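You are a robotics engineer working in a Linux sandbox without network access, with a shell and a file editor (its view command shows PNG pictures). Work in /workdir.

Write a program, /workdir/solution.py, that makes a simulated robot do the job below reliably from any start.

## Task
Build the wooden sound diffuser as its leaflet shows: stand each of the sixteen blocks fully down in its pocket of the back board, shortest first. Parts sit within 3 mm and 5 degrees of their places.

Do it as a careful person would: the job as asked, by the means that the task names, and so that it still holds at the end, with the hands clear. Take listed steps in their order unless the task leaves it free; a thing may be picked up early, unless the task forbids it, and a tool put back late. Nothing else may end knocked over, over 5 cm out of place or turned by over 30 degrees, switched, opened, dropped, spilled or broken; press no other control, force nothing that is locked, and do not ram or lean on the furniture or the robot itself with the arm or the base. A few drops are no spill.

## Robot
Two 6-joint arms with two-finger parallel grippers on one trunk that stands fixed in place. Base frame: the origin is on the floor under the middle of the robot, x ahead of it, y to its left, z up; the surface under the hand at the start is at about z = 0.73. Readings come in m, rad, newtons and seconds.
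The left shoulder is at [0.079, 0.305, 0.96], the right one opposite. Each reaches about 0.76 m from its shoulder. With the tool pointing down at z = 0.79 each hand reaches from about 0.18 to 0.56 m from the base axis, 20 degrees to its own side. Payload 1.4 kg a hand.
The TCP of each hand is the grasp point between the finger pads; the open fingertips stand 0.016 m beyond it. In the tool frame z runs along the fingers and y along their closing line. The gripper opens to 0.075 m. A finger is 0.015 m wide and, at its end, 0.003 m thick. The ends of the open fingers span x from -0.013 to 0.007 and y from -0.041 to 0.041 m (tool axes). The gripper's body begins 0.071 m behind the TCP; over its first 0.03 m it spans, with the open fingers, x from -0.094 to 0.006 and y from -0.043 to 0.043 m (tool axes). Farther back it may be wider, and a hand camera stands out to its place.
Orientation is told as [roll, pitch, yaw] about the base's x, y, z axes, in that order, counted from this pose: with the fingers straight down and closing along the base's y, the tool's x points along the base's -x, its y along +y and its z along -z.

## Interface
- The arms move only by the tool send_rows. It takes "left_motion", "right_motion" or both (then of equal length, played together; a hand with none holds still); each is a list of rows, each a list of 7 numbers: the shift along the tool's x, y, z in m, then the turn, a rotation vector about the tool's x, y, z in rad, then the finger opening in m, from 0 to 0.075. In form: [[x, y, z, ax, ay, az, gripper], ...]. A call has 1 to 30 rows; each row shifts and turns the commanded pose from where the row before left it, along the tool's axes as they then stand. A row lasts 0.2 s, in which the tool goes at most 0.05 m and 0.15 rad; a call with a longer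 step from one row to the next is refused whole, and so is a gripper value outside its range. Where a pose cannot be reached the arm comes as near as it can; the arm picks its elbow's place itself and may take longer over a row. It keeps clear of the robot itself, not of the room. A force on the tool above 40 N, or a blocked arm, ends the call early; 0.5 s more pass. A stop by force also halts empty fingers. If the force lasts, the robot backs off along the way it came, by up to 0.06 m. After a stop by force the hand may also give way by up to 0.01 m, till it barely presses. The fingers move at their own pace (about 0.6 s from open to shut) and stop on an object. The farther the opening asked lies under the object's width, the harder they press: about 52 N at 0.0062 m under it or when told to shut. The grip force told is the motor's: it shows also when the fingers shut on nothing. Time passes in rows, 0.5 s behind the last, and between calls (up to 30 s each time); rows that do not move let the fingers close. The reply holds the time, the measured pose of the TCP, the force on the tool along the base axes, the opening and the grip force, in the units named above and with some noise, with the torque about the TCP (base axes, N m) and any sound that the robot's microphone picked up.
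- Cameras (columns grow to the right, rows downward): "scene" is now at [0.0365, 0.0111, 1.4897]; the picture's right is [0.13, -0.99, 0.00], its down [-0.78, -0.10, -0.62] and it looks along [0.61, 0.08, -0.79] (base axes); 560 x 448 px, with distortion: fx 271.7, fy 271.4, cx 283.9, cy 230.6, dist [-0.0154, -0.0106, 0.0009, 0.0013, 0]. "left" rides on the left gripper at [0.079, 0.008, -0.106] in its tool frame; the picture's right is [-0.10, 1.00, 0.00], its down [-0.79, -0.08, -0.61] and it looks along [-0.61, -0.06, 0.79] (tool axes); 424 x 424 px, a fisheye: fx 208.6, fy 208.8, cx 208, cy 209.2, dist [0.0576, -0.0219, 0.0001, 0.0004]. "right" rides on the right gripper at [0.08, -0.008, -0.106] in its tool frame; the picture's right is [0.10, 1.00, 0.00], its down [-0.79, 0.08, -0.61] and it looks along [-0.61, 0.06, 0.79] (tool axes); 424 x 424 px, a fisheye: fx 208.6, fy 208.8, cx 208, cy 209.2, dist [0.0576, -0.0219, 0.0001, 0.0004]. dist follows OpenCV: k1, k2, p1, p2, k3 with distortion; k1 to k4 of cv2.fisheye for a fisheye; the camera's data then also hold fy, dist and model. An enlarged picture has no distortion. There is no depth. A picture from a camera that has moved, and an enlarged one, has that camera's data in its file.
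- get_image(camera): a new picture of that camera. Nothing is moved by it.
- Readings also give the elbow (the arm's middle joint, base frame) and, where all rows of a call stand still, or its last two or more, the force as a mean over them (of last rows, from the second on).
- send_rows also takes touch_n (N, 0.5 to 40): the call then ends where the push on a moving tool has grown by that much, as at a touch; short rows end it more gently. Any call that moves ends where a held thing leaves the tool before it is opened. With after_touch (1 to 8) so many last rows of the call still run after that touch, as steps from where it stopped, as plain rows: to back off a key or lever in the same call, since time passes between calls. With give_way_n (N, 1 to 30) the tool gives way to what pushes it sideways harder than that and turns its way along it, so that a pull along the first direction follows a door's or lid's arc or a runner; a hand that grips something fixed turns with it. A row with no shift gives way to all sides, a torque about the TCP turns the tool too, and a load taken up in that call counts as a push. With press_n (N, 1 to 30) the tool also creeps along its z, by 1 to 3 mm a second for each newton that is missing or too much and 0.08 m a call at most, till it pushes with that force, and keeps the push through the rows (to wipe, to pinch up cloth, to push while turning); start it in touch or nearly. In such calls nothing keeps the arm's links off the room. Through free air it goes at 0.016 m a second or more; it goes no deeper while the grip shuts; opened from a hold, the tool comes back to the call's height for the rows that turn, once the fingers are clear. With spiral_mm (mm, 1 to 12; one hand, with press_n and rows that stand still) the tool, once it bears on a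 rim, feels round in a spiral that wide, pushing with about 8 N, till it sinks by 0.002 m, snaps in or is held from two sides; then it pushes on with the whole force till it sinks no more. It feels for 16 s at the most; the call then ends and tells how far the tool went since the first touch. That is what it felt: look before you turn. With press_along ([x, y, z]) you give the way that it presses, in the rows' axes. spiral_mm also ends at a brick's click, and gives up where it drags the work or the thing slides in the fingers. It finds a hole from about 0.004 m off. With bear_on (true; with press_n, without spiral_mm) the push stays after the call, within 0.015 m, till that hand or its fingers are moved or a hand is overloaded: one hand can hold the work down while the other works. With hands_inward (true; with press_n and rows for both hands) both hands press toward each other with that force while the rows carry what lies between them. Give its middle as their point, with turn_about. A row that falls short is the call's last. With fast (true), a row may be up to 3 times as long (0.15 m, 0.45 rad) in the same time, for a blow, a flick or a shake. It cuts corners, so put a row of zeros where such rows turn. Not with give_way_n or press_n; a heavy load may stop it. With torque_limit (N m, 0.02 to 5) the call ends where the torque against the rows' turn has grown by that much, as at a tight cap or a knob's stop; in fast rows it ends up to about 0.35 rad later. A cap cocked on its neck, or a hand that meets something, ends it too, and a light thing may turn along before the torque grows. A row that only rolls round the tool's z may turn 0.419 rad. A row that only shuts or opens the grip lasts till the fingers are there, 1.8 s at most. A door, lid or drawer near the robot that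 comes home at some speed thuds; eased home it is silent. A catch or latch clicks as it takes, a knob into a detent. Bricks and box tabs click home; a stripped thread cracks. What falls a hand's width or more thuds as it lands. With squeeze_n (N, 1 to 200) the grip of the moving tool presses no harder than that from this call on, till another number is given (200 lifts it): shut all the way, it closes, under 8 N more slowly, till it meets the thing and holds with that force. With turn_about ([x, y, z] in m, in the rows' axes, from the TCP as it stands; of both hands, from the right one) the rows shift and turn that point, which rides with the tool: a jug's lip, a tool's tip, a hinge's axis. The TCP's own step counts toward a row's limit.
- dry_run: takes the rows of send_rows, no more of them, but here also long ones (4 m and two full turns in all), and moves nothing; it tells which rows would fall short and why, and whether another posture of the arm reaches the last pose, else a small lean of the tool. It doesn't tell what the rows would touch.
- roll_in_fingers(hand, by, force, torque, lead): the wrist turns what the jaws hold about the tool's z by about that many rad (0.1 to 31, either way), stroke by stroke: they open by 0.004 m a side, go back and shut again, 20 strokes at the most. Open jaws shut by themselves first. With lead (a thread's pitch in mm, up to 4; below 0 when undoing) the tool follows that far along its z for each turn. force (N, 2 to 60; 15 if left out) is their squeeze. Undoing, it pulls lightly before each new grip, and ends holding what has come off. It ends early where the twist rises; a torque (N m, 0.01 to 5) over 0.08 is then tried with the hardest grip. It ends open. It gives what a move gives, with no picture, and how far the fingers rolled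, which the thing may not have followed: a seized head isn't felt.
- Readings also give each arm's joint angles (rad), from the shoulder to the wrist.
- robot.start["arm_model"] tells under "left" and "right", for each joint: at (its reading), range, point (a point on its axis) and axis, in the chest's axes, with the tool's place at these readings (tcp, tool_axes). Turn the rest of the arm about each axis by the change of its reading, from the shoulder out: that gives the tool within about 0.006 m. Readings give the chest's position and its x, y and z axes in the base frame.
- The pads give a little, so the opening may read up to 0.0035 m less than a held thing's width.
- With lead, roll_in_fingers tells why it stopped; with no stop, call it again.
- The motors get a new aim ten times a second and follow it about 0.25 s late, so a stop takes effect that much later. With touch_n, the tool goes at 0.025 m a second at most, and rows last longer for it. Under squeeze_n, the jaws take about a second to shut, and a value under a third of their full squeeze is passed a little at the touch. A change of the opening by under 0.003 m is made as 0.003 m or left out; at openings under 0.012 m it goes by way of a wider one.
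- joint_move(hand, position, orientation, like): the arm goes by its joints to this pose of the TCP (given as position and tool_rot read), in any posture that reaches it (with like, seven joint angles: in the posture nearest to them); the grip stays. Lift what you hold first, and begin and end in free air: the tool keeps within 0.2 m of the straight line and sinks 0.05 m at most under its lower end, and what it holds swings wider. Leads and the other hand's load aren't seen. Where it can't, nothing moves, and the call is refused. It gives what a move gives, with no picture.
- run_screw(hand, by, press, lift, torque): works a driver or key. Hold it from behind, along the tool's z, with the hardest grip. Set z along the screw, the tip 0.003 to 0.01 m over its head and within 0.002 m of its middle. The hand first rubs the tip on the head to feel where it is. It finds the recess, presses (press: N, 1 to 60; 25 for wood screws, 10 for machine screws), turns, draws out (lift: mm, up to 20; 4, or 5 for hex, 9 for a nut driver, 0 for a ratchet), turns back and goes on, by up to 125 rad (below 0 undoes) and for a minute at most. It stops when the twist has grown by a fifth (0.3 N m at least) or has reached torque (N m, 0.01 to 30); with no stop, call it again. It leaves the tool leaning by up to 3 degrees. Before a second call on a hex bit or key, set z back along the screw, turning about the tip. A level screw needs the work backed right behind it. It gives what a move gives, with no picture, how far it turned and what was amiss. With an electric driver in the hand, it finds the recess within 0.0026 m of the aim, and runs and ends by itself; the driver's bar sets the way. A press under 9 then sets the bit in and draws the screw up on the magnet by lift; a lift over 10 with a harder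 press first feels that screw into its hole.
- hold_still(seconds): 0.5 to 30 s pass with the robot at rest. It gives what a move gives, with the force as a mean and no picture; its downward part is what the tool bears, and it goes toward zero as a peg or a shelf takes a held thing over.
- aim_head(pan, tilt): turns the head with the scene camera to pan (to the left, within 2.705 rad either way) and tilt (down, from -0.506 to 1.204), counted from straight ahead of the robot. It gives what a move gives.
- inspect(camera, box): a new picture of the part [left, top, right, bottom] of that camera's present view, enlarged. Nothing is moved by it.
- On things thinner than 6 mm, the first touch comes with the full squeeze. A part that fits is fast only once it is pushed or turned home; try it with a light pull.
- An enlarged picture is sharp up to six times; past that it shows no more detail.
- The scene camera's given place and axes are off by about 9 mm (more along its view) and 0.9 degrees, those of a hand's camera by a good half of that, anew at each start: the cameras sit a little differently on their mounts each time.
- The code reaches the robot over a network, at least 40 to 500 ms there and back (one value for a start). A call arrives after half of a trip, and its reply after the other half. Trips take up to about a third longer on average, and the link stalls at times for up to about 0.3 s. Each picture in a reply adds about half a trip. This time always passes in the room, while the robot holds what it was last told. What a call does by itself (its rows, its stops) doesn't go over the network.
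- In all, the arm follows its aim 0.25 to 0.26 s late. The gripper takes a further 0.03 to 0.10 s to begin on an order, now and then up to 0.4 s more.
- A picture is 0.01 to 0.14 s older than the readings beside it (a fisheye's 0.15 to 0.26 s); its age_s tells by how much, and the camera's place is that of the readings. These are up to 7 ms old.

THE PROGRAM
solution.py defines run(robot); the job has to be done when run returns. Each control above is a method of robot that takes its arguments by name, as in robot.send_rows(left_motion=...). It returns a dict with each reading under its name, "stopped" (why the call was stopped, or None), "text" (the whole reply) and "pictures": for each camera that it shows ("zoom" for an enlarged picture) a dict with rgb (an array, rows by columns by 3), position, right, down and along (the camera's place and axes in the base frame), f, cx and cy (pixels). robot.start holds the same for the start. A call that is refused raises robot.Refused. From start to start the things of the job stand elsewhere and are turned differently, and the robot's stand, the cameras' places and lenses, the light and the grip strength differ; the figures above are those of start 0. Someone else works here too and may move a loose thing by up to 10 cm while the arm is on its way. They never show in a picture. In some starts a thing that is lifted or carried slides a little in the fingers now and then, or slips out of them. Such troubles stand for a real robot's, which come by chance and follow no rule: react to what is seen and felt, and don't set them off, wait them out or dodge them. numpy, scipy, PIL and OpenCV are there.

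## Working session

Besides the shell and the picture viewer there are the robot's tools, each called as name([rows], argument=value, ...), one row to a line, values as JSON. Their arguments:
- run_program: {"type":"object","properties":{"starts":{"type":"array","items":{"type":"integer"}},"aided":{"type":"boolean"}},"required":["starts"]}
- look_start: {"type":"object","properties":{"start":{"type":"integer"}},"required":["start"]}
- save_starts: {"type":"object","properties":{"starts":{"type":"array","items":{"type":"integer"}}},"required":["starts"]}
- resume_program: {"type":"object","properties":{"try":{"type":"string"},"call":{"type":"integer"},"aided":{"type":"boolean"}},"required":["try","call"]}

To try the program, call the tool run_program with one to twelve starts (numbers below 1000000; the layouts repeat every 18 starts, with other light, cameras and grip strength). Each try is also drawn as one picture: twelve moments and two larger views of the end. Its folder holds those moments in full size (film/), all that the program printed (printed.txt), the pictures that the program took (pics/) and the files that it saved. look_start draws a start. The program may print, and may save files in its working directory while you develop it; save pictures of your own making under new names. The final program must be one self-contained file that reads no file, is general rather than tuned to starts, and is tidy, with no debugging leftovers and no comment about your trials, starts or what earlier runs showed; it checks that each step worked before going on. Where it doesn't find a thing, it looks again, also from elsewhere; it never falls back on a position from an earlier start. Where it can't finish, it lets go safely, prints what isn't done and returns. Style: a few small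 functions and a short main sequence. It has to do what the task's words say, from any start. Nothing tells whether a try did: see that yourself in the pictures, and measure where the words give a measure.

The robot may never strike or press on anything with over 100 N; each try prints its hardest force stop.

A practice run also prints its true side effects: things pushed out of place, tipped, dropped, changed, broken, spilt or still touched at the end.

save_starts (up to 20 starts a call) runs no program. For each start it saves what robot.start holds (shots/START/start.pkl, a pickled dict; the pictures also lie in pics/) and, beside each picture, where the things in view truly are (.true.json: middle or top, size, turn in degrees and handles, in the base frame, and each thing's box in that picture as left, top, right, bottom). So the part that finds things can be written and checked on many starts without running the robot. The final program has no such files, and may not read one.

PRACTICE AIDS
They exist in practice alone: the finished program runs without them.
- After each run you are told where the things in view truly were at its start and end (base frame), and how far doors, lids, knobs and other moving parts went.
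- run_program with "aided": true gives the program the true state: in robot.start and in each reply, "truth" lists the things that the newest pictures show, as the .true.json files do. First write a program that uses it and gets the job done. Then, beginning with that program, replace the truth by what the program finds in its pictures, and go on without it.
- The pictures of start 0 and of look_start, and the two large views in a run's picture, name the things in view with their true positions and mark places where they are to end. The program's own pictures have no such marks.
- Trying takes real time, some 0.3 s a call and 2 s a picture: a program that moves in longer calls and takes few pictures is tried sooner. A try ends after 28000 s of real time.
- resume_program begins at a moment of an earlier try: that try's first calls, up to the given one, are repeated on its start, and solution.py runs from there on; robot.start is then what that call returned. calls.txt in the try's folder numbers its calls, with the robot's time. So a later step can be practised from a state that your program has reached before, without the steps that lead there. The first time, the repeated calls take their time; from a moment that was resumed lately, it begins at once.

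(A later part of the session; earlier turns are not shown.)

```bash
cd /workdir; cat src/a_geom.py src/b_view.py src/c_things.py
```

```text
"""Builds the skyline diffuser: sixteen blocks, shortest first, into the pockets that the leaflet shows."""
import contextlib
import copy
import functools
import itertools
from collections import namedtuple

import cv2
import numpy as np
from numpy.linalg import inv, norm
from scipy.optimize import linear_sum_assignment
from scipy.spatial.transform import Rotation

NAMES = ("pale", "orange", "teal", "dark")
HEIGHTS = (0.03, 0.05, 0.07, 0.09)
WIDTH, PITCH, POCKET, BOARD_HALF, POCKET_DEPTH = 0.04, 0.045, 0.041, 0.104, 0.0125
TABLE, RIM, CHAMFER = 0.73, 0.758, 0.0015


class Mishap(Exception):
    """A step has not worked; the table has to be looked at anew."""


# ---------------------------------------------------------------- geometry

def frame(shift=(0, 0, 0), turn=(0, 0, 0)):
    """Poses (4 x 4, broadcast) from shifts and rotation vectors."""
    shift, turn = np.broadcast_arrays(np.array(shift, float), np.array(turn, float))
    pose = np.tile(np.eye(4), shift.shape[:-1] + (1, 1))
    pose[..., :3, :3] = Rotation.from_rotvec(turn.reshape(-1, 3).copy()).as_matrix().reshape(shift.shape + (3,))
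    pose[..., :3, 3] = shift
    return pose


def twist(pose):
    return np.r_[pose[:3, 3], Rotation.from_matrix(pose[:3, :3]).as_rotvec()]


def apply(pose, points):
    """Every pose applied to every point."""
    moved = points.reshape(-1, 3) @ np.swapaxes(pose[..., :3, :3], -1, -2) + pose[..., None, :3, 3]
    return moved.reshape(pose.shape[:-2] + points.shape)


def grid(*axes):
    return np.stack(np.meshgrid(*axes, indexing="ij"), -1).reshape(-1, len(axes))


def yawed(angles):
    return frame(turn=np.multiply.outer(angles, (0, 0, 1)))


def square(centre, half):
    corners = np.array([(-1, -1, 0), (1, -1, 0), (1, 1, 0), (-1, 1, 0)]) * half + centre
    return np.stack([corners, np.roll(corners, -1, 0)], 1)


def pieces(edges, count):
    """Cuts each edge into short pieces."""
    t = ((np.arange(count)[:, None] + (0.15, 0.85)) / count)[..., None]
    return (edges[:, None, None, 0] * (1 - t) + edges[:, None, None, 1] * t).reshape(-1, 2, 3)


def raised(poses, rise):
    return frame(np.multiply.outer(rise, (0, 0, 1))) @ poses


Box = namedtuple("Box", "pose half")
CORNERS = grid((-1, 1), (-1, 1), (-1, 1))
CUBE_EDGES = np.array([(a, b) for a, b in itertools.combinations(CORNERS, 2) if (a != b).sum() == 1])
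DOWN = frame(turn=(0, np.pi, 0))
QUARTERS = yawed(np.arange(4) * np.pi / 2)
POCKETS = grid(np.linspace(1.5, -1.5, 4) * PITCH, np.linspace(1.5, -1.5, 4) * PITCH, [0])
RIM_EDGES = np.concatenate([pieces(square(centre, POCKET / 2), 3) for centre in POCKETS]
                           + [pieces(square(0, BOARD_HALF), 12)])
RIM_SIGNS = np.r_[np.ones(192), np.zeros(48)]
PLATE_EDGE, PLATE_TOP, PLATE_UNDERSIDE = 0.162, 0.86, 0.79
ROBOT_PLATE = Box(frame((PLATE_EDGE - 0.2, 0, PLATE_TOP - 0.2)), np.array((0.2, 0.4, 0.2)))
CELL, MAP_CORNER, MAP_SHAPE = 0.002, np.array((0.1, -0.6)), (400, 520)


def grown(boxes, margin):
    return [Box(box.pose, box.half + margin) for box in boxes]


def inside(points, box):
    return (abs(apply(inv(box.pose), points)) < box.half).all(-1)


def disc(radius):
    return cv2.getStructuringElement(cv2.MORPH_ELLIPSE, (2 * int(radius) + 1,) * 2)


def cell_of(points):
    """The cells of a height map that lie under these points."""
    cells = np.clip(np.rint((points[..., :2] - MAP_CORNER) / CELL).astype(np.int32), 0, np.int32(MAP_SHAPE) - 1)
    return cells[..., 0], cells[..., 1]


def rule_out(cells, pose, radius):
    cv2.circle(cells, tuple(map(int, cell_of(pose[:3, 3])[::-1])), int(radius / CELL), 0, -1)


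def stamp(heights, boxes):
    """Raises a height map to the tops of these boxes."""
    for box in boxes:
        for axis in np.nonzero(abs(box.pose[2, :3]) > 0.05)[0]:
            spans = [np.linspace(-half, half, int(1600 * half) + 2) for half in box.half]
            spans[axis] = [np.sign(box.pose[2, axis]) * box.half[axis]]
            points = apply(box.pose, grid(*spans))
            np.maximum.at(heights, cell_of(points), points[:, 2])
    return heights


def shortfall(points, heights):
    """How far each set of points would have to rise to lie above a height map."""
    return (heights[cell_of(points)] - points[..., 2]).max(-1)


# ---------------------------------------------------------------- pictures

class View:
    """An enlarged picture with its camera's pose. The gains take the camera's cast out of its colours."""

    def __init__(self, picture, gains=1):
        rgb = cv2.GaussianBlur(picture["rgb"].astype(np.float32), (0, 0), 0.7)
        root = np.sqrt(rgb + 10)
        self.rgb, self.tone = rgb * np.float32(gains), 3 * root - 2 * root.mean(2, keepdims=True)
        self.focal, self.centre = picture["f"], np.array((picture["cx"], picture["cy"]))
        axes = Rotation.from_matrix(np.column_stack([picture[key] for key in ("right", "down", "along")]))
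        self.pose = frame(picture["position"], axes.as_rotvec())

    def pixels(self, points):
        seen = apply(inv(self.pose), points)
        return self.centre + self.focal * seen[..., :2] / np.maximum(seen[..., 2:], 0.01)

    def sample(self, image, pixels):
        spots = pixels.reshape(-1, 2).astype(np.float32)
        padded = np.resize(spots, (len(spots) // 512 + 1, 512, 2))
        values = cv2.remap(image, padded, None, cv2.INTER_LINEAR, borderMode=cv2.BORDER_CONSTANT)
        return values.reshape(-1, *image.shape[2:])[:len(spots)].reshape(pixels.shape[:-1] + image.shape[2:])

    def colours(self, points):
        return self.sample(self.rgb, self.pixels(points))

    def blank(self, image, boxes):
        """Clears the image where these boxes show."""
        for box in boxes:
            corners = apply(box.pose, CORNERS * (box.half + 0.002))
            if apply(inv(self.pose), corners)[:, 2].min() > 0.01:
                cv2.fillConvexPoly(image, cv2.convexHull(self.pixels(corners).clip(-9999, 9999).astype(np.int32)), 0)
        return image

    def shows(self, points, boxes=()):
        """Which points lie in the picture and behind none of the boxes."""
        pixels = self.pixels(points)
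        shown = ((pixels > 3) & (pixels < np.array(self.rgb.shape[1::-1]) - 4)).all(-1)
        for box in boxes:
            back = inv(box.pose)
            eye = apply(back, self.pose[:3, 3])
            ray = apply(back, points) - eye + 1e-9
            one, other = (-box.half - eye) / ray, (box.half - eye) / ray
            enters, leaves = np.minimum(one, other).max(-1), np.maximum(one, other).min(-1)
            shown &= (enters > leaves) | (enters > 1) | (leaves < 0)
        return shown

    def scale(self, point):
        """Pixels to a metre at that point."""
        return self.focal / norm(point - self.pose[:3, 3])

    def change(self, before):
        """How much each part of a fixed camera's picture has changed, from 0 to 1."""
        change = self.tone - before.tone
        change -= cv2.GaussianBlur(change, (0, 0), 0.035 * self.focal)
        change = norm(change, axis=2) / 3
        return np.clip(change - np.median(change), 0, 1)

    def scan(self, edges, poses, blur, weights=1.0, boxes=()):
        """How well the picture's edges run along the model's, for each of many poses."""
        gx, gy = (cv2.Sobel(self.tone, -1, *order, scale=0.125) for order in ((1, 0), (0, 1)))
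        field = np.dstack([(gx * gx - gy * gy).sum(2), (2 * gx * gy).sum(2)])
        field /= (gx * gx + gy * gy).sum(2, keepdims=True) + 0.15
        field = cv2.GaussianBlur(self.blank(field, boxes), (0, 0), blur * self.scale(poses[:, :3, 3].mean(0)))
        scores = []
        for part in np.array_split(poses, len(poses) * len(edges) // 200000 + 1):
            ends = self.pixels(apply(part, edges))
            along = (ends[:, :, 1] - ends[:, :, 0]) @ (1, 1j) + 1e-6
            scores.append(-(self.sample(field, ends.mean(2)) @ (1, 1j) * along.conj() / along).real)
        return (np.concatenate(scores) * weights).mean(1)

    def measure(self, edges, signs, reach):
        """The normal of each piece of edge, the nearest edge in the picture and its strength."""
        ends = self.pixels(edges)
        along = ends[:, 1] - ends[:, 0]
        normal = along[:, ::-1] * (-1, 1) / (norm(along, axis=1, keepdims=True) + 1e-9)
        steps = np.arange(-int(reach) - 3, int(reach) + 4)
        line = ends[:, None, 0] + np.linspace(0, 1, 7)[:, None] * along[:, None]
        profile = self.sample(self.tone, line[:, :, None] + steps[:, None] * normal[:, None, None]).mean(1)
        slope = profile[:, 2:] - profile[:, :-2]
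        strength = norm(slope, axis=2) * np.where(slope.sum(2) * signs[:, None] >= 0, 1, 0.1)
        before, middle, after, steps = strength[:, :-2], strength[:, 1:-1], strength[:, 2:], steps[2:-2]
        merit = ((middle >= before) & (middle > after)) * np.minimum(middle, 1.5 + 0.2 * middle)
        best = np.arange(len(edges)), (merit * np.exp(-1.4 * (steps / reach) ** 2)).argmax(1)
        bend = np.minimum(before + after - 2 * middle, -1e-6)
        offset = steps[best[1]] + np.clip(0.5 * (before - after) / bend, -0.5, 0.5)[best]
        return normal, ends.mean(1) + offset[:, None] * normal, merit[best]

    def fit(self, edges, pose, slack, reach, signs=0):
        """Draws the model's edges onto the picture's. Gives its pose and which of the pieces agree."""
        if not len(edges):
            return pose, np.zeros(0, bool)
        guess, middles, prior = pose, edges.mean(1), np.diag(1 / np.square(slack))
        for span in np.geomspace(max(reach * self.scale(apply(pose, middles.mean(0))), 2), 2, 5):
            normal, target, strength = self.measure(apply(pose, edges), signs + np.zeros(len(edges)), span)
            for _ in range(3):
                to_camera = inv(self.pose) @ pose
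                seen = apply(to_camera, middles)
                miss = ((target - self.pixels(apply(pose, middles))) * normal).sum(1)
                rate = np.c_[normal, -(normal * seen[:, :2]).sum(1) / seen[:, 2]] * self.focal / seen[:, 2:]
                rate = rate @ to_camera[:3, :3]
                rate = np.c_[rate, np.cross(middles, rate)]
                weight = np.minimum(strength, 1) ** 2 / ((span / 4) ** 2 + miss ** 2 / 2)
                step = np.linalg.solve(rate.T * weight @ rate + prior,
                                       rate.T @ (weight * miss) + prior @ twist(inv(pose) @ guess))
                pose = pose @ frame(step[:3], step[3:])
        return pose, (abs(miss) < 0.8 + 0.0003 * self.focal / seen[:, 2]) & (strength > 0.35)

    def locate(self, edges, poses, slack, reach, signs=0, boxes=()):
        """The pose in which a model fits best, from a coarse set of poses, and its share of agreeing edges."""
        fits = []
        for pose in poses[np.argsort(-self.scan(edges, poses, reach / 3))[:6]]:
            shown = self.shows(apply(pose, edges), boxes).all(1)
            pose, agree = self.fit(edges[shown], pose, slack, reach, (signs + np.zeros(len(edges)))[shown])
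            fits.append((pose, agree.sum() / max(len(agree), len(edges) / 2)))
        return max(fits, key=lambda fit: fit[1])

    def register(self, edges, signs, centre, spread):
        """Corrects the camera's pose by edges whose place is known, if the picture bears them out."""
        if len(edges) < 12:
            return False
        shifts = np.linspace(-spread, spread, 2 * int(spread / 0.003) + 1)
        poses = frame(centre + grid(shifts, shifts, (-spread / 2, 0, spread / 2)))
        pose, score = self.locate(edges - centre, poses, np.repeat((0.004, 0.012), 3), min(spread, 0.006), signs)
        self.score = score  #DBG
        if score > 0.4:
            self.pose = frame(centre) @ inv(pose) @ self.pose
        return score > 0.4


class Camera:
    """A camera whose pose is known as its eye."""

    def __init__(self, robot, name):
        self.robot, self.name, self.lens, self.gains = robot, name, robot.start["pictures"][name], 1

    def picture(self, target, size):
        """An enlarged picture, so many pixels to each side of a point."""
        x, y, z = apply(inv(self.eye), np.array(target))
        spread = 1 / z if self.name == "scene" else np.arctan2(np.hypot(x, y), z) / np.hypot(x, y)
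        middle = (self.lens["cx"], self.lens["cy"]) + self.lens["f"] * spread * np.array((x, y))
        full = np.array(self.lens["rgb"].shape[1::-1])
        half = size * full / full[0]
        middle = np.clip(middle, half, full - half)
        reply = self.robot.inspect(camera=self.name, box=[int(edge) for edge in np.r_[middle - half, middle + half]])
        keep(self.name, reply)  #DBG
        view = View(reply["pictures"]["zoom"], self.gains)
        view.pose = self.eye
        view.n = _N[0]  #DBG
        return view

    def boxes(self):
        return []

    def close_up(self, target):
        return self.picture(target, np.clip(0.11 * self.lens["f"] / norm(target - self.eye[:3, 3]), 48, 150))


class Head(Camera):
    def __init__(self, robot):
        super().__init__(robot, "scene")
        self.eye = None

    def aim(self, pan, tilt):
        self.robot.aim_head(pan=pan, tilt=tilt)
        self.eye = View(self.robot.get_image(camera="scene")["pictures"]["scene"]).pose


def placings(xs, ys, z, yaws):
    return (frame(grid(xs, ys, [z]))[:, None] @ yawed(yaws)).reshape(-1, 4, 4)


# ---------------------------------------------------------------- board and leaflet in pictures

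WOOD = np.array((140, 115, 76))
SHEET = frame(turn=(0, -np.pi / 3, 0))
SHEET_HALF = np.array((0.15, 0.212, 0.002))
MAP_MIDDLE, MAP_PITCH = np.array((0.066, -0.126, 0)), 0.0206
INKS = np.array([(0, 0.1, 0.55), (0.5, 0.25, 0.1), (-0.6, -0.15, 0), (0.1, -0.2, -0.65)])


def tints(rgb):
    """How red, how yellow and how light each colour is."""
    r, g, b = np.moveaxis(np.log(rgb + 8), -1, 0)
    return r - g, g - b, (r + g + b) / 3


def balance(view, board):
    """The gains that give the board's border its usual colour."""
    border = apply(board, pieces(square(0, 0.096), 12).mean(1))
    return WOOD / np.median(view.colours(border[view.shows(border)]), axis=0)


def find_board(view, near, spread, yaws):
    """The board's pose in the picture, or None."""
    xs, ys = (np.arange(-spread, spread, 0.009) + middle for middle in near)
    slack = (0.01, 0.01, 0.02, 0.03, 0.03, 0.1)
    pose, score = view.locate(RIM_EDGES, placings(xs, ys, RIM, yaws), slack, 0.01, RIM_SIGNS)
    return pose if score > 0.7 else None


def find_leaflet(view, board):
    """The leaflet that leans behind the board, as a thin box, or None."""
    rim = square((1, 0, 0), 1) * SHEET_HALF
    cells = [square(MAP_MIDDLE + centre * MAP_PITCH / PITCH, MAP_PITCH / 2) for centre in POCKETS]
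    edges = apply(SHEET, np.concatenate([pieces(rim, 16), *cells]))
    poses = placings(board[0, 3] + np.arange(0.12, 0.36, 0.008), board[1, 3] + np.arange(-0.2, 0.2, 0.008),
                     TABLE, np.arange(-0.3, 0.3, 0.04))
    pose, score = view.locate(edges, poses, (0.01, 0.01, 0.005, 1e-5, 0.01, 0.15), 0.008)
    return Box(pose @ SHEET @ frame((SHEET_HALF[0], 0, 0)), SHEET_HALF) if score > 0.5 else None


def read_map(view, leaflet, boxes):
    """The kind of block for each pocket, as the leaflet's view from above shows it, or None."""
    spots = POCKETS[:, None] * MAP_PITCH / PITCH + grid(*[np.linspace(-0.006, 0.006, 4)] * 2, [0])
    spots = apply(leaflet.pose, spots + MAP_MIDDLE - (SHEET_HALF[0], 0, 0))
    shown = view.shows(spots, grown(boxes, 0.002))
    seen = shown.any(1)
    if seen.sum() < 15:
        return None
    cells = (np.array(tints(view.colours(spots))) * shown).sum(2).T / np.maximum(shown.sum(1), 1)[:, None]
    cost = norm((cells - cells[seen].mean(0))[:, None] - INKS, axis=2) * seen[:, None]
    kinds = linear_sum_assignment(cost.repeat(4, axis=1))[1] // 4
    return list(kinds) if (cost[range(16), kinds] <= cost.min(1)).all() else None


# ---------------------------------------------------------------- blocks in pictures

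Block = namedtuple("Block", "pose half kind")
Sighting = namedtuple("Sighting", "block score shown edges")
BLOCK_PIECES, BLOCK_SIDES = pieces(CUBE_EDGES, 4), np.repeat(CUBE_EDGES.mean(1), 4, axis=0)
BLOCK_SKIN = np.concatenate([np.roll(grid((-1, 1), (-0.6, 0, 0.6), (-0.6, 0, 0.6)), i, 1) for i in range(3)])
BLOCK_SHELL = np.array([point for point in grid(*[np.linspace(-1, 1, 7)] * 3) if abs(point).max() == 1])
UPRIGHT = yawed(np.radians(np.arange(0, 90, 10)))
LYING = yawed(np.radians(np.arange(0, 180, 10))) @ frame(turn=(np.pi / 2, 0, 0))
TUMBLED = np.concatenate([yawed(yaw) @ frame(turn=(tilt, 0, 0)) @ yawed(np.arange(7) * np.pi / 14)
                          for tilt in np.linspace(0, np.pi / 2, 8)
                          for yaw in np.linspace(0, 2 * np.pi, int(28 * np.sin(tilt)) + 1, endpoint=False)])


def make_block(kind, pose):
    return Block(pose, np.array((WIDTH, WIDTH, HEIGHTS[kind])) / 2, kind)


def on_table(block):
    """The block laid flat on the table, on the face that is lowest now."""
    up = block.pose[:3, :3] @ np.eye(3)[abs(block.pose[2, :3]).argmax()]
    pose = frame(turn=Rotation.align_vectors([(0, 0, np.sign(up[2]))], [up])[0].as_rotvec()) @ block.pose
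    pose[:3, 3] = *block.pose[:2, 3], TABLE + abs(pose[2, :3]) @ block.half
    return block._replace(pose=pose)


def apart(block, other):
    """How far the corners of a block are from those of another."""
    return norm(apply(other.pose - block.pose, CORNERS * block.half), axis=1).max()


def is_flat(block, within=0.001):
    return apart(block, on_table(block)) < within


def coloured(rgb, kind):
    red, yellow, light = tints(rgb)
    return [(abs(red - 0.14) < 0.2) & (abs(yellow - 0.34) < 0.3) & (light > 3.4),
            (red > 0.3) & (yellow > 0.25) & (yellow + 0.7 * light > 3.3),
            red < -0.1,
            (red > 0.55 * yellow) & (yellow < 0.65) & (light < 4.7)][kind]


def outline(view, block, boxes):
    """The pieces of a block's chamfered edges that should be in view."""
    beyond = (BLOCK_SIDES * apply(inv(block.pose), view.pose[:3, 3]) - block.half) * abs(BLOCK_SIDES)
    faces = beyond > 0
    insets = np.where(faces.sum(1, keepdims=True) == 2, 0.5, faces == (beyond.sum(1, keepdims=True) > -CHAMFER))
    edges = (BLOCK_PIECES * block.half - CHAMFER * (insets * BLOCK_SIDES)[:, None])[faces.any(1)]
    return edges[view.shows(apply(block.pose, edges), boxes).all(1)]


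def refit(view, block, boxes, slack=None):
    """The block as the picture shows it, how well it agrees and how much of it is in view. A flat one stays flat."""
    flat, up = is_flat(block), abs(block.pose[2, :3]) > 0.9
    if slack is None:
        slack = np.r_[0.005 * ~up, 0.15 * up] + 1e-5 if flat else np.repeat((0.005, 0.1), 3)
    for span in (0.005, 0.002):
        pose, agree = view.fit(outline(view, block, boxes), block.pose, slack, span)
        block = block._replace(pose=pose)
    top = apply(pose, BLOCK_SKIN[np.trunc(BLOCK_SKIN) @ pose[2, :3] > 0.57] * block.half)
    shown = view.shows(top, boxes)
    colour = coloured(view.colours(top[shown]), block.kind).sum() / max(shown.sum(), 1)
    edges = agree.sum() / (len(agree) + 3)
    score = edges * np.clip(colour / 0.75, 0.65, 1)  # glare can wash the colour out
    return Sighting(on_table(block) if flat else block, score, min(len(agree) / 32, shown.mean()), edges)


def score_of(sighting):
    return sighting.score


def refit_widely(view, block, boxes):
    """The same for a block that may be a finger's width from where it was thought to be."""
    steps = np.linspace(-0.012, 0.012, 9)
    stances = yawed(np.linspace(-0.2, 0.2, 5)) @ frame(-block.pose[:3, 3]) @ block.pose
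    poses = ranked(view, block.kind, block.pose[:3, 3] + grid(steps, steps, [0]), stances, [], 0.002)
    return max((refit(view, block._replace(pose=pose), boxes) for pose in poses[:6]), key=score_of)


def ranked(view, kind, spots, stances, boxes, blur):
    """All poses of a block at these spots, the likeliest first."""
    poses, half = (frame(spots)[:, None] @ stances).reshape(-1, 4, 4), make_block(kind, None).half
    if not len(poses):
        return poses
    eyes = ((view.pose[:3, 3] - poses[:, None, :3, 3]) @ poses[:, :3, :3])
    facing = (CUBE_EDGES.mean(1) * eyes > half).any(-1).repeat(2, axis=1)
    return poses[np.argsort(-view.scan(pieces(CUBE_EDGES, 2) * half, poses, blur, facing, boxes))]


def convincing(sighting, boxes, overlap):
    body = apply(sighting.block.pose, BLOCK_SHELL * (sighting.block.half - overlap))
    return sighting.score > 0.67 and sighting.shown > 0.55 and not any(inside(body, box).any() for box in boxes)


def search_flat(view, kind, stances, area, boxes):
    """What looks like blocks of a kind that rest flat on the table, the best first."""
    rise = abs(stances[0, 2, :3]) @ make_block(kind, None).half
    spots = grid(np.arange(*area[0], 0.003), np.arange(*area[1], 0.003), [TABLE + rise])
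    probes = spots[:, None] + grid((-0.01, 0.01), (-0.01, 0.01), [rise])
    right = coloured(view.colours(probes), kind)
    spots, probes, right = (array[right.any(1)] for array in (spots, probes, right))
    shown = view.shows(probes, boxes)
    keep = (right & shown).any(1) & (right | ~shown).all(1)
    for box in grown(boxes, 0.012):
        keep &= ~inside(spots - (0, 0, rise - 0.014), box)
    poses, found = ranked(view, kind, spots[keep], stances, boxes, 0.0015), []
    for _ in range(14):
        if len(poses):
            others = boxes + [sighting.block for sighting in found]
            sighting = refit(view, make_block(kind, poses[0]), others)
            good = convincing(sighting, others, 0.002)
            found += [sighting] * bool(good)
            poses = poses[norm(poses[:, :2, 3] - poses[0, :2, 3], axis=1) > (0.03 if good else 0.008)]
    return sorted(found, key=score_of, reverse=True)


def settle(view, block, boxes, relief):
    """Slides a tumbled block along the line of sight till it rests on something, and fits it there."""
    ray = block.pose[:3, 3] - view.pose[:3, 3]
    poses = frame(np.outer(np.linspace(0.06, -0.06, 61), ray)) @ block.pose
    sunk = shortfall(apply(poses, BLOCK_SHELL * (block.half - 0.002)), relief)
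    block = block._replace(pose=poses[np.maximum(sunk, -0.002).argmin()])
    free = refit(view, block, boxes, np.repeat((0.001, 0.1), 3))
    flat = refit(view, on_table(free.block), boxes)
    return flat if is_flat(free.block, 0.008) and flat.score > free.score - 0.1 else free


def search_tumbled(view, kind, spot, boxes, relief):
    """The best fits of a block in any pose near a spot."""
    steps = np.linspace(-0.018, 0.018, 9)
    spots = spot + grid(steps, steps, [0]) @ view.pose[:3, :3].T
    poses = ranked(view, kind, spots[coloured(view.colours(spots), kind)], TUMBLED, [], 0.002)
    fits = sorted((refit(view, make_block(kind, pose), boxes) for pose in poses[:30]), key=score_of)
    return [settle(view, fit.block, boxes, relief) for fit in fits[-4:]]


def suspects(view, kind, area, boxes, relief, weight):
    """Spots at which a kind's colour shows and no known thing does, the strongest first."""
    sign, scale = view.blank(np.float32(coloured(view.rgb, kind)), boxes) * weight, view.scale((0.42, 0, TABLE))
    spots = grid(np.arange(*area[0], 0.004), np.arange(*area[1], 0.004), [0.02])
    spots[:, 2] += cv2.blur(relief, (15, 15))[cell_of(spots)]
    strength = view.sample(cv2.GaussianBlur(sign, (0, 0), 0.014 * scale), view.pixels(spots))
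    strength *= view.shows(spots, [ROBOT_PLATE])
    for _ in range(8):
        if strength.max() > 0.12:
            spot = spots[strength.argmax()]
            strength[norm(view.pixels(spots) - view.pixels(spot), axis=1) < 0.03 * view.scale(spot)] = 0
            yield spot
```

```bash
cd /workdir; cat src/d_world.py src/e_arm.py
```

```text
# ---------------------------------------------------------------- what is known of the table

MARGINS = np.array((0.002, 0.004, 0.006, 0.008, 0.012, 0.016))
FITTINGS = [Box(frame((x, y, TABLE - RIM)), np.array((0.022, 0.022, 0.01)))
            for x, y in grid((-0.113, 0.095), (-0.095, 0.095))]
FITTINGS.append(Box(frame((-0.112, 0, TABLE - RIM)), np.array((0.01, BOARD_HALF, 0.016))))
SEATED_SLACK = (0.001, 0.001, 0.002, 0.01, 0.01, 0.02)


def hull(spots):
    """A map of the cells that lie between these spots."""
    return cv2.fillConvexPoly(np.zeros(MAP_SHAPE, np.uint8), cv2.convexHull(np.c_[cell_of(np.array(spots))[::-1]]), 1)


def clutter_heights(view, world):
    """A height map of the strange things around the kit, from how far their shapes reach up in the picture."""
    red, yellow, light = (tint - usual for tint, usual in zip(tints(view.rgb), tints(WOOD)))
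    odd = ((yellow < -0.17 - 0.25 * np.maximum(light, 0)) | (red - 0.55 * yellow > 0.25)).astype(np.uint8)
    scale = view.scale(world.board[:3, 3])
    odd = cv2.morphologyEx(odd, cv2.MORPH_CLOSE, disc(0.004 * scale))
    small = view.blank(cv2.morphologyEx(odd, cv2.MORPH_TOPHAT, disc(0.035 * scale)), grown(world.boxes(), 0.004))
    small = cv2.dilate(cv2.erode(small, disc(0.004 * scale)), disc(0.007 * scale))
    cells = grid(*(MAP_CORNER[i] + CELL * np.arange(MAP_SHAPE[i]) for i in range(2)), [TABLE])
    heights, gaps = np.zeros(len(cells), np.float32), np.zeros(len(cells))
    for rise in np.arange(0, 0.14, 0.005):
        pixels = view.pixels(cells + (0, 0, rise))
        filled = (view.sample(small, pixels) > 0) | (view.sample(odd, pixels) * heights > 0.03)
        gaps += 0.005 * ~filled
        heights[filled & (gaps < 0.036)] = rise
    kit = hull([block.pose[:2, 3] for block in world.loose] + [world.board[:2, 3], (0.1, -0.3), (0.1, 0.3)])
    return TABLE + heights.reshape(MAP_SHAPE) * (cv2.dilate(kit, disc(0.035 / CELL)) == 0)


class World:
    """The board, the leaflet and the blocks, in a frame in which the board lies level."""

    def __init__(self, board, leaflet):
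        self.board, self.leaflet = board, leaflet
        self.slab = Box(board @ frame((0, 0, -0.0145)), np.array((BOARD_HALF, BOARD_HALF, 0.014)))
        self.loose, self.lost, self.seated, self.trusted, self.pattern = [], [], {}, set(), None
        self.area = board[:2, 3, None] + (-0.4, 0.4)  # where blocks are sought
        self.field, self.sought = None, None  # where blocks may be set down; what was last sought in vain
        self.before, self.earlier = None, []  # the head's last picture with all blocks accounted for, and these
        self.wide, self.change = None, None  # the head's newest picture, and where it differs from that one
        self.counted = False  # whether all blocks were accounted for once
        self.ground = stamp(np.full(MAP_SHAPE, TABLE, np.float32),
                            [self.slab, leaflet] + [Box(board @ box.pose, box.half) for box in FITTINGS])
        self.ground[cell_of(apply(board, POCKETS[:, None] + grid(*[np.linspace(-0.02, 0.02, 31)] * 2, [0])))] \
            = RIM - POCKET_DEPTH

    def blocks(self, but=None):
        return [block for block in [*self.seated.values(), *self.loose] if block is not but]

    def boxes(self, but=None):
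        return [self.slab, self.leaflet, ROBOT_PLATE] + self.blocks(but)

    def point(self, offset):
        return self.board[:3, 3] + offset

    def forget(self, block):
        self.loose = [other for other in self.loose if other is not block]

    def lose(self, block):
        dbg("LOST", NAMES[block.kind], block.pose[:3, 3])  #DBG
        self.forget(block)
        self.lost.append(block)

    def mistrust(self):
        """Has the blocks that are due sought anew, whether the picture has changed or not."""
        for block in [block for block in self.loose if block.kind == self.due()]:
            self.lose(block)
        self.counted, self.sought = False, None

    def compare(self, wide):
        self.before = self.before or wide
        self.wide, self.change = wide, wide.change(self.before)

    def changed(self, block):
        """Whether the head's picture has changed at a block's place, or can't tell."""
        skin = apply(block.pose, BLOCK_SKIN * block.half)
        skin = skin[self.wide.shows(skin, self.boxes(block)[1:])]
        return len(skin) < 20 or self.wide.sample(self.change, self.wide.pixels(skin)).mean() > 0.2

    def believes(self, sighting):
        """A find counts where such a block stood or the picture has changed, unless two there have proved false."""
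        def count_near(blocks):
            return sum(b.kind == block.kind and norm((b.pose - block.pose)[:3, 3]) < 0.02 for b in blocks)

        block = sighting.block
        return (convincing(sighting, self.blocks(), 0.004) and count_near(self.lost) < 2
                and (count_near(self.earlier) or self.changed(block) or is_flat(block) and not self.counted))

    def lacking(self):
        """How many blocks of each kind are not accounted for."""
        return {kind: count for kind in (3, 2, 1, 0) if (count := 4 - sum(b.kind == kind for b in self.blocks())) > 0}

    def vacant(self, kind):
        return [pocket for pocket in range(16) if self.pattern[pocket] == kind and pocket not in self.seated]

    def due(self):
        return min(kind for kind in range(4) if self.vacant(kind))

    def seat(self, pocket):
        """The block that belongs in a pocket, as it stands there."""
        kind = self.pattern[pocket]
        return make_block(kind, self.board @ frame(POCKETS[pocket] + (0, 0, HEIGHTS[kind] / 2 - POCKET_DEPTH)))

    def relief(self, but=None):
        return stamp(self.ground.copy(), self.blocks(but))

    def terrain(self, but=None):
        """Height maps of all that stands on the table, widened by each of the margins."""
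        relief = self.relief(but)
        return np.array([cv2.dilate(relief, disc(margin / CELL + 0.5)) for margin in MARGINS])

    def landmarks(self, view, hiding):
        """The known edges that should be in view, and their signs."""
        rims = apply(self.board, RIM_EDGES)
        shown = view.shows(rims, self.boxes()[1:] + hiding).all(1)
        edges = np.concatenate([rims[shown]] + [apply(block.pose, outline(view, block, self.boxes(block) + hiding))
                                                for block in self.blocks()])
        return edges, np.r_[RIM_SIGNS[shown], np.zeros(len(edges) - shown.sum())]

    def follow(self, view, blocks, hiding, within=0):
        """Fits those of these blocks anew that are in view and off by so much. Gives the ones that seem to be gone."""
        gone = []
        for block in list(blocks):
            boxes = self.boxes(block) + hiding
            if len(outline(view, block, boxes)) < 18:
                continue
            again, least = refit(view, block, boxes), 0.42
            if again.score < least:
                again, least = refit_widely(view, block, boxes), 0.67
            if not is_flat(block):
                again = settle(view, again.block, boxes, self.relief(block))
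            if again.shown > 0.55 and again.score < least:
                dbg("doubt", NAMES[block.kind], block.pose[:3, 3], "%.2f %.2f" % again[1:3])  #DBG
                gone.append(block)
            elif again.shown > 0.55 and apart(again.block, block) > within:
                self.forget(block)
                self.loose.append(again.block)
        return gone

    def verdict(self, view, pocket, hiding):
        """1 if the picture shows the right block fully down in a pocket, -1 if it shows that it isn't, else 0."""
        seat = self.seated[pocket]
        seen = refit(view, seat, self.boxes(seat) + hiding, SEATED_SLACK)
        tops = [apply(block.pose, block.half * (0, 0, 1)) for block in (seat, seen.block)]
        shift = norm(view.pixels(tops[0]) - view.pixels(tops[1])) / view.scale(tops[0])
        _LAST.setdefault("review", []).append("%d:%.2f/%.2f/%.1f" % (pocket, seen.edges, seen.shown, shift * 1e3))  #DBG
        least, most = (0.4, 0.0045) if pocket in self.trusted else (0.55, 0.003)
        if seen.shown < 0.4:
            return 0
        return 1 if seen.edges > 0.65 and shift < 0.0025 else -1 if seen.edges < least or shift > most else 0

    def suspects(self, view, kind, area, hiding):
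        weight = self.change if view is self.wide else 1
        return suspects(view, kind, area, self.boxes()[1:] + hiding, self.relief(), weight)

    def admit(self, block):
        """Takes in a block that was found, as loose unless it stands in a pocket of its kind."""
        dbg("FOUND", NAMES[block.kind], block.pose[:3, 3], block.pose[2, :3])  #DBG
        for pocket in self.vacant(block.kind):
            if norm((block.pose - self.seat(pocket).pose)[:3, 3]) < 0.004 and abs(block.pose[2, 2]) > 0.999:
                self.seated[pocket] = self.seat(pocket)
                return
        self.loose.append(block)


# ---------------------------------------------------------------- the arms

LINKS = np.array([(0, 0, 0), (0.02, 0, 0), (0, 0, 0.264), (0.245, 0, 0.06), (0, 0, -0.074), (0, 0, 0)])
AXES = np.eye(3)[[2, 1, 1, 1, 0, 2]]
TOOL = frame((-0.044, 0, -0.1663)) @ DOWN
LIMITS = np.array([(-1.7, -1.53, -0.95, -3.1, -1.53, -2.05), (1.7, 2.05, 1.48, -0.035, 1.53, 2.05)])
FRICTION = np.array((0.008, 0.017, 0.014, 0.010, 0.009, 0.010))
WRIST_LEAD = np.array((0, 0, 0, 0.55, 0.55, 0.55))
APPROACH, SHOULDER = np.array((0, 0, 0, -1, 1, 1)), np.eye(6)[1]
FINGER = np.array([(0.016, -0.009, 0.003), (0.002, -0.018, 0.005), (-0.016, -0.033, 0.010),
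                   (-0.030, -0.053, 0.018), (-0.045, -0.080, 0.032), (-0.070, -0.097, 0.036)])  # z, back, thickness
FINGER_LINES = np.array([[(6, 0, 15.5), (-4.5, 0, 15.5)], [(-4.5, 0, 15.5), (-16, 0, 3.5)],
                         [(-16, 0, 3.5), (-23, 0, -6)], [(7, 6.3, -7), (7, 2.6, 13.5)],
                         [(7, 11, -21), (7, 6.3, -7)]]) / 1000
PALM = Box(frame((-0.044, 0, -0.085)), np.array((0.052, 0.045, 0.025)))


def pointing(point, yaw, lean):
    """A tool pose that points down, leaning forward by so many degrees."""
    return frame(point, (0, 0, np.radians(yaw))) @ frame(turn=(0, -np.radians(lean), 0)) @ DOWN


@functools.lru_cache(64)
def hand_points(gap):
    """Points all over the fingers, the palm and the camera, in the tool's frame."""
    z = np.r_[np.arange(0.016, -0.03, -0.005), np.arange(-0.034, -0.071, -0.009)]
    back, thick = (np.interp(-z, -FINGER[:, 0], FINGER[:, i]) for i in (1, 2))
    fingers = [np.c_[0.0075 + share * (back - 0.0075), side * (gap / 2 + face * thick), z]
               for side, face, share in grid((-1, 1), (0, 1), np.linspace(0, 1, 5))]
    palm = apply(PALM.pose, grid(np.linspace(-1, 1, 6), np.linspace(-1, 1, 5), (-1, 1)) * PALM.half)
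    camera = grid(np.linspace(0.072, 0.106, 3), np.linspace(-0.024, 0.024, 4), (-0.109, -0.141))
    stalk = grid((0.02, 0.037, 0.055), (-0.015, 0.015), [-0.12])
    return np.concatenate([*fingers, palm, camera, stalk])


def hand_boxes(pose, gap):
    """Boxes that hold the fingers and the palm: what hides the table from the hand's camera."""
    boxes = [Box(frame(((back + 0.008) / 2, side * (gap + thick) / 2, (front + z) / 2)),
                 np.array((0.008 - back, thick + 0.001, front - z)) / 2)
             for (front, _, _), (z, back, thick) in zip(FINGER, FINGER[1:]) for side in (-1, 1)]
    return [Box(pose @ box.pose, box.half) for box in boxes + [PALM]]


class Arm(Camera):
    """One arm. Its joints' offsets are learnt from pictures and their friction from readings."""

    def __init__(self, robot, name):
        super().__init__(robot, name)
        self.side = 1 if name == "left" else -1
        self.root = np.array((0.06, 0.3 * self.side, 0.96))
        self.home = pointing((0.27, 0.45, 1.0), 20, 0) if name == "left" else pointing((0.25, -0.52, 1.0), -30, 0)
        self.errors, self.doubt = np.zeros(9), np.diag(np.r_[[0.025] * 6, [0.015] * 3] ** 2)
        self.bias, self.friction = np.zeros(6), FRICTION
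        self.read(robot.start)
        self.aims, self.adrift, self.opening, self.held = self.angles, False, 0.075, None
        self.mount = inv(self.pose) @ View(self.lens).pose
        self.failures = []  # tool poses at which something went wrong

    def forward(self, angles):
        pose = frame(self.root)
        for i in range(6):
            pose = pose @ frame(LINKS[i], np.multiply.outer(angles[..., i], AXES[i]))
        return pose @ TOOL

    def inverse(self, poses, least_elbow=-np.pi):
        wrist = poses @ inv(TOOL)
        x, y, z = np.moveaxis(wrist[..., :3, 3] - self.root, -1, 0)
        swing = np.arctan2(y, x)
        turn = yawed(-swing) @ wrist
        pitch = np.arctan2(turn[..., 0, 2], turn[..., 2, 2])
        out, up = np.hypot(x, y) - 0.02 + 0.074 * np.sin(pitch), z + 0.074 * np.cos(pitch)
        upper, fore = norm(LINKS[2]), norm(LINKS[3])
        kink = np.arctan2(LINKS[3, 0], LINKS[3, 2])
        bend = np.arccos(np.clip((out ** 2 + up ** 2 - upper ** 2 - fore ** 2) / (2 * upper * fore), -1, 1))
        bend = np.maximum(bend, least_elbow + kink)
        shoulder = np.arctan2(out, up) - np.arctan2(fore * np.sin(bend), upper + fore * np.cos(bend))
        elbow = bend - kink
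        return np.stack([swing, shoulder, elbow, pitch - shoulder - elbow,
                         -np.arcsin(turn[..., 1, 2].clip(-1, 1)), np.arctan2(turn[..., 1, 0], turn[..., 1, 1])], -1)

    def pose_at(self, angles):
        """Where the tool truly is at these readings."""
        return frame(self.errors[6:]) @ self.forward(angles + self.errors[:6])

    def angles_for(self, poses, least_elbow=-np.pi):
        return self.inverse(frame(-self.errors[6:]) @ poses, least_elbow + self.errors[2]) - self.errors[:6]

    @property
    def pose(self):
        return self.pose_at(self.angles)

    @property
    def eye(self):
        return self.pose @ self.mount

    def rates(self, point):
        """How a point that rides with the tool shifts and turns as each joint turns."""
        moves = self.pose_at(self.angles + 1e-5 * np.eye(6)) @ inv(self.pose)
        return np.array([np.r_[apply(move, point) - point, twist(move)[3:]] for move in moves]).T / 1e-5

    def learn(self, pose):
        """Takes in where a picture has shown the tool to be."""
        self.doubt += np.diag(np.r_[[0.004] * 6, [0.0005] * 3] ** 2)
        for _ in range(2):
            rates = np.c_[self.rates(self.pose[:3, 3]), np.eye(6, 3)]
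            miss = np.r_[(pose - self.pose)[:3, 3], twist(pose @ inv(self.pose))[3:]]
            noise = np.diag(np.repeat((1e-4, 5e-4), 3) ** 2)
            gain = self.doubt @ rates.T @ inv(rates @ self.doubt @ rates.T + noise)
            self.errors += gain @ miss
        self.doubt -= gain @ rates @ self.doubt

    def read(self, reply):
        turn = Rotation.from_euler("xyz", reply[self.name + "_tool_rot"]).as_rotvec()
        self.angles = self.inverse(frame(reply[self.name + "_position"], turn) @ DOWN)
        self.gap, self.joints = reply[self.name + "_finger_gap"], reply[self.name + "_joint angles"]
        _T[0], self.reply = reply["time"], reply  #DBG

    def rows(self, aims):
        """Rows that take the commanded pose through these joint angles."""
        rows, start = [], self.forward(self.aims)
        for goal in self.forward(np.array(aims)):
            step = twist(inv(start) @ goal)
            for left in range(int(max(norm(step[:3]) / 0.049, norm(step[3:]) / 0.148)) + 1, 0, -1):
                step = twist(inv(start) @ goal) / left
                start = start @ frame(step[:3], step[3:])
                rows.append([*map(float, step), float(self.opening)])
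        return rows

    def send(self, aims):
        rows, self.aims = self.rows(aims), aims[-1]
        dropped = spill(self, rows)  #DBG
        for first in range(0, len(rows), 30):
            reply = self.robot.send_rows(**{self.name + "_motion": rows[first:first + 30]})
            self.read(reply)
            if "short" in reply["text"]: dbg("SHORT", [l for l in reply["text"].splitlines() if "short" in l][0][:200])  #DBG
            self.adrift |= "out of reach" in reply["text"]
            if reply["stopped"]:
                self.halt(reply["stopped"])
        if dropped: raise Mishap("test drop")  #DBG

    def halt(self, reason):
        self.aims = self.angles + self.bias
        self.reset()
        raise Mishap(reason)

    def reset(self):
        """Makes the commanded pose known again after a call that ended early or fell short."""
        self.adrift, pose = False, self.forward(self.aims)
        turn = Rotation.from_matrix((pose @ DOWN)[:3, :3]).as_euler("xyz")
        before = self.pose  #DBG
        self.read(self.robot.joint_move(hand=self.name, position=pose[:3, 3].tolist(), orientation=turn.tolist(),
                                        like=[float(angle) for angle in self.joints]))
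        dbg("RESET", deg(twist(inv(before) @ self.pose)).round(1))  #DBG

    def drive(self, path, rest):
        """Goes through joint angles, a row for each, leading each joint by what its friction holds it back."""
        moves = np.diff([self.angles, *path], axis=0)
        senses = np.sign(moves) * (abs(moves) > 1e-4)
        aims = path + self.bias + self.friction * senses + WRIST_LEAD * np.r_[moves[1:], np.zeros((1, 6))]
        self.send([*aims] + [aims[-1]] * rest)
        if VERBOSE: dbg("drive", self.name, len(aims), "err mm", (self.pose - self.pose_at(path[-1]))[:3, 3] * 1e3, "mrad", (self.angles - path[-1]) * 1e3, "sense", senses[-1], "lag", (aims[-1] - self.angles) * 1e3)  #DBG
        return senses[-1], path[-1] - self.angles

    def follow(self, corners, speed, rest=2):
        """Goes through these joint angles at an even speed."""
        corners = np.array([self.angles, *corners])
        poses = self.forward(corners)
        steps = np.array([twist(step) for step in inv(poses[:-1]) @ poses[1:]])
        way = np.r_[0, np.cumsum(np.maximum(norm(steps[:, :3], axis=1), 0.3 * norm(steps[:, 3:], axis=1)) + 1e-9)]
        marks = np.r_[min(way[-1] / 9, 0.001), np.linspace(0, way[-1], int(way[-1] / (0.2 * speed)) + 2)[1:]]
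        senses, miss = self.drive(np.array([np.interp(marks, way, joint) for joint in corners.T]).T, rest)
        if rest and abs(miss).max() > 0.04: dbg("MISS", miss)  #DBG
        if rest and abs(miss).max() > 0.12:
            self.halt("the arm does not get where it was sent")
        if rest and abs(miss).max() < 0.025:
            lesson = 0.2 * miss.clip(-0.006, 0.006) * abs(senses)
            self.bias += lesson
            self.friction = np.clip(self.friction + senses * lesson, FRICTION / 2, FRICTION * 1.7)

    def holds(self):
        return bool(self.held) and WIDTH - 0.003 < self.gap < 2 * abs(self.held.pose[1, :3]) @ self.held.half + 0.002

    def reach(self, poses):
        return np.clip(self.angles_for(poses, LIMITS[0, 2] + 0.02), LIMITS[0] + 0.02, LIMITS[1] - 0.02)

    def slide(self, pose, speed, rest=2):
        """Goes to a pose along a straight line."""
        start, shares = self.pose, np.linspace(0, 1, 7)[1:, None]
        step = twist(inv(start) @ pose) * shares
        self.follow(self.reach(start @ frame(step[:, :3], step[:, 3:])), speed, rest)

    def trim(self, miss, within):
        """Clears a miss in x, y and yaw by the wrist alone. Joints stick, so each try backs off and comes again."""
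        aims = self.angles + self.bias
        aims += (self.aims - aims) * (0.5, 1, 0.5, 0, 0, 0) + self.friction * APPROACH
        stroke = APPROACH * (2 * FRICTION + 0.013)
        for attempt in range(8):
            error, point = miss()
            if VERBOSE: dbg("trim miss", error * 1e3)  #DBG
            if norm(error * (1, 1, 0.03)) < within * (1 + attempt / 5):
                break
            turns = np.linalg.solve(self.rates(point)[[0, 1, 5], 3:], error).clip(-0.06, 0.06)
            aims[3:] += turns * (1 if attempt < 2 else 0.7)
            self.send([aims + share * stroke for share in (-1, -1, -1, 0.45, -0.3, -0.3, -0.3)])
        dbg("trim", attempt, miss()[0] * 1e3)  #DBG
        if norm(miss()[0] * (1, 1, 0.03)) > 0.006:
            self.halt("the hand can't be lined up")

    def grip(self, opening):
        self.opening = opening
        self.drive([self.angles], 4)

    def boxes(self, held=True):
        """The hand and what it holds."""
        load = [Box(self.pose @ self.held.pose, self.held.half + 0.002)] if self.held and held else []
        return hand_boxes(self.pose, self.gap) + load
```

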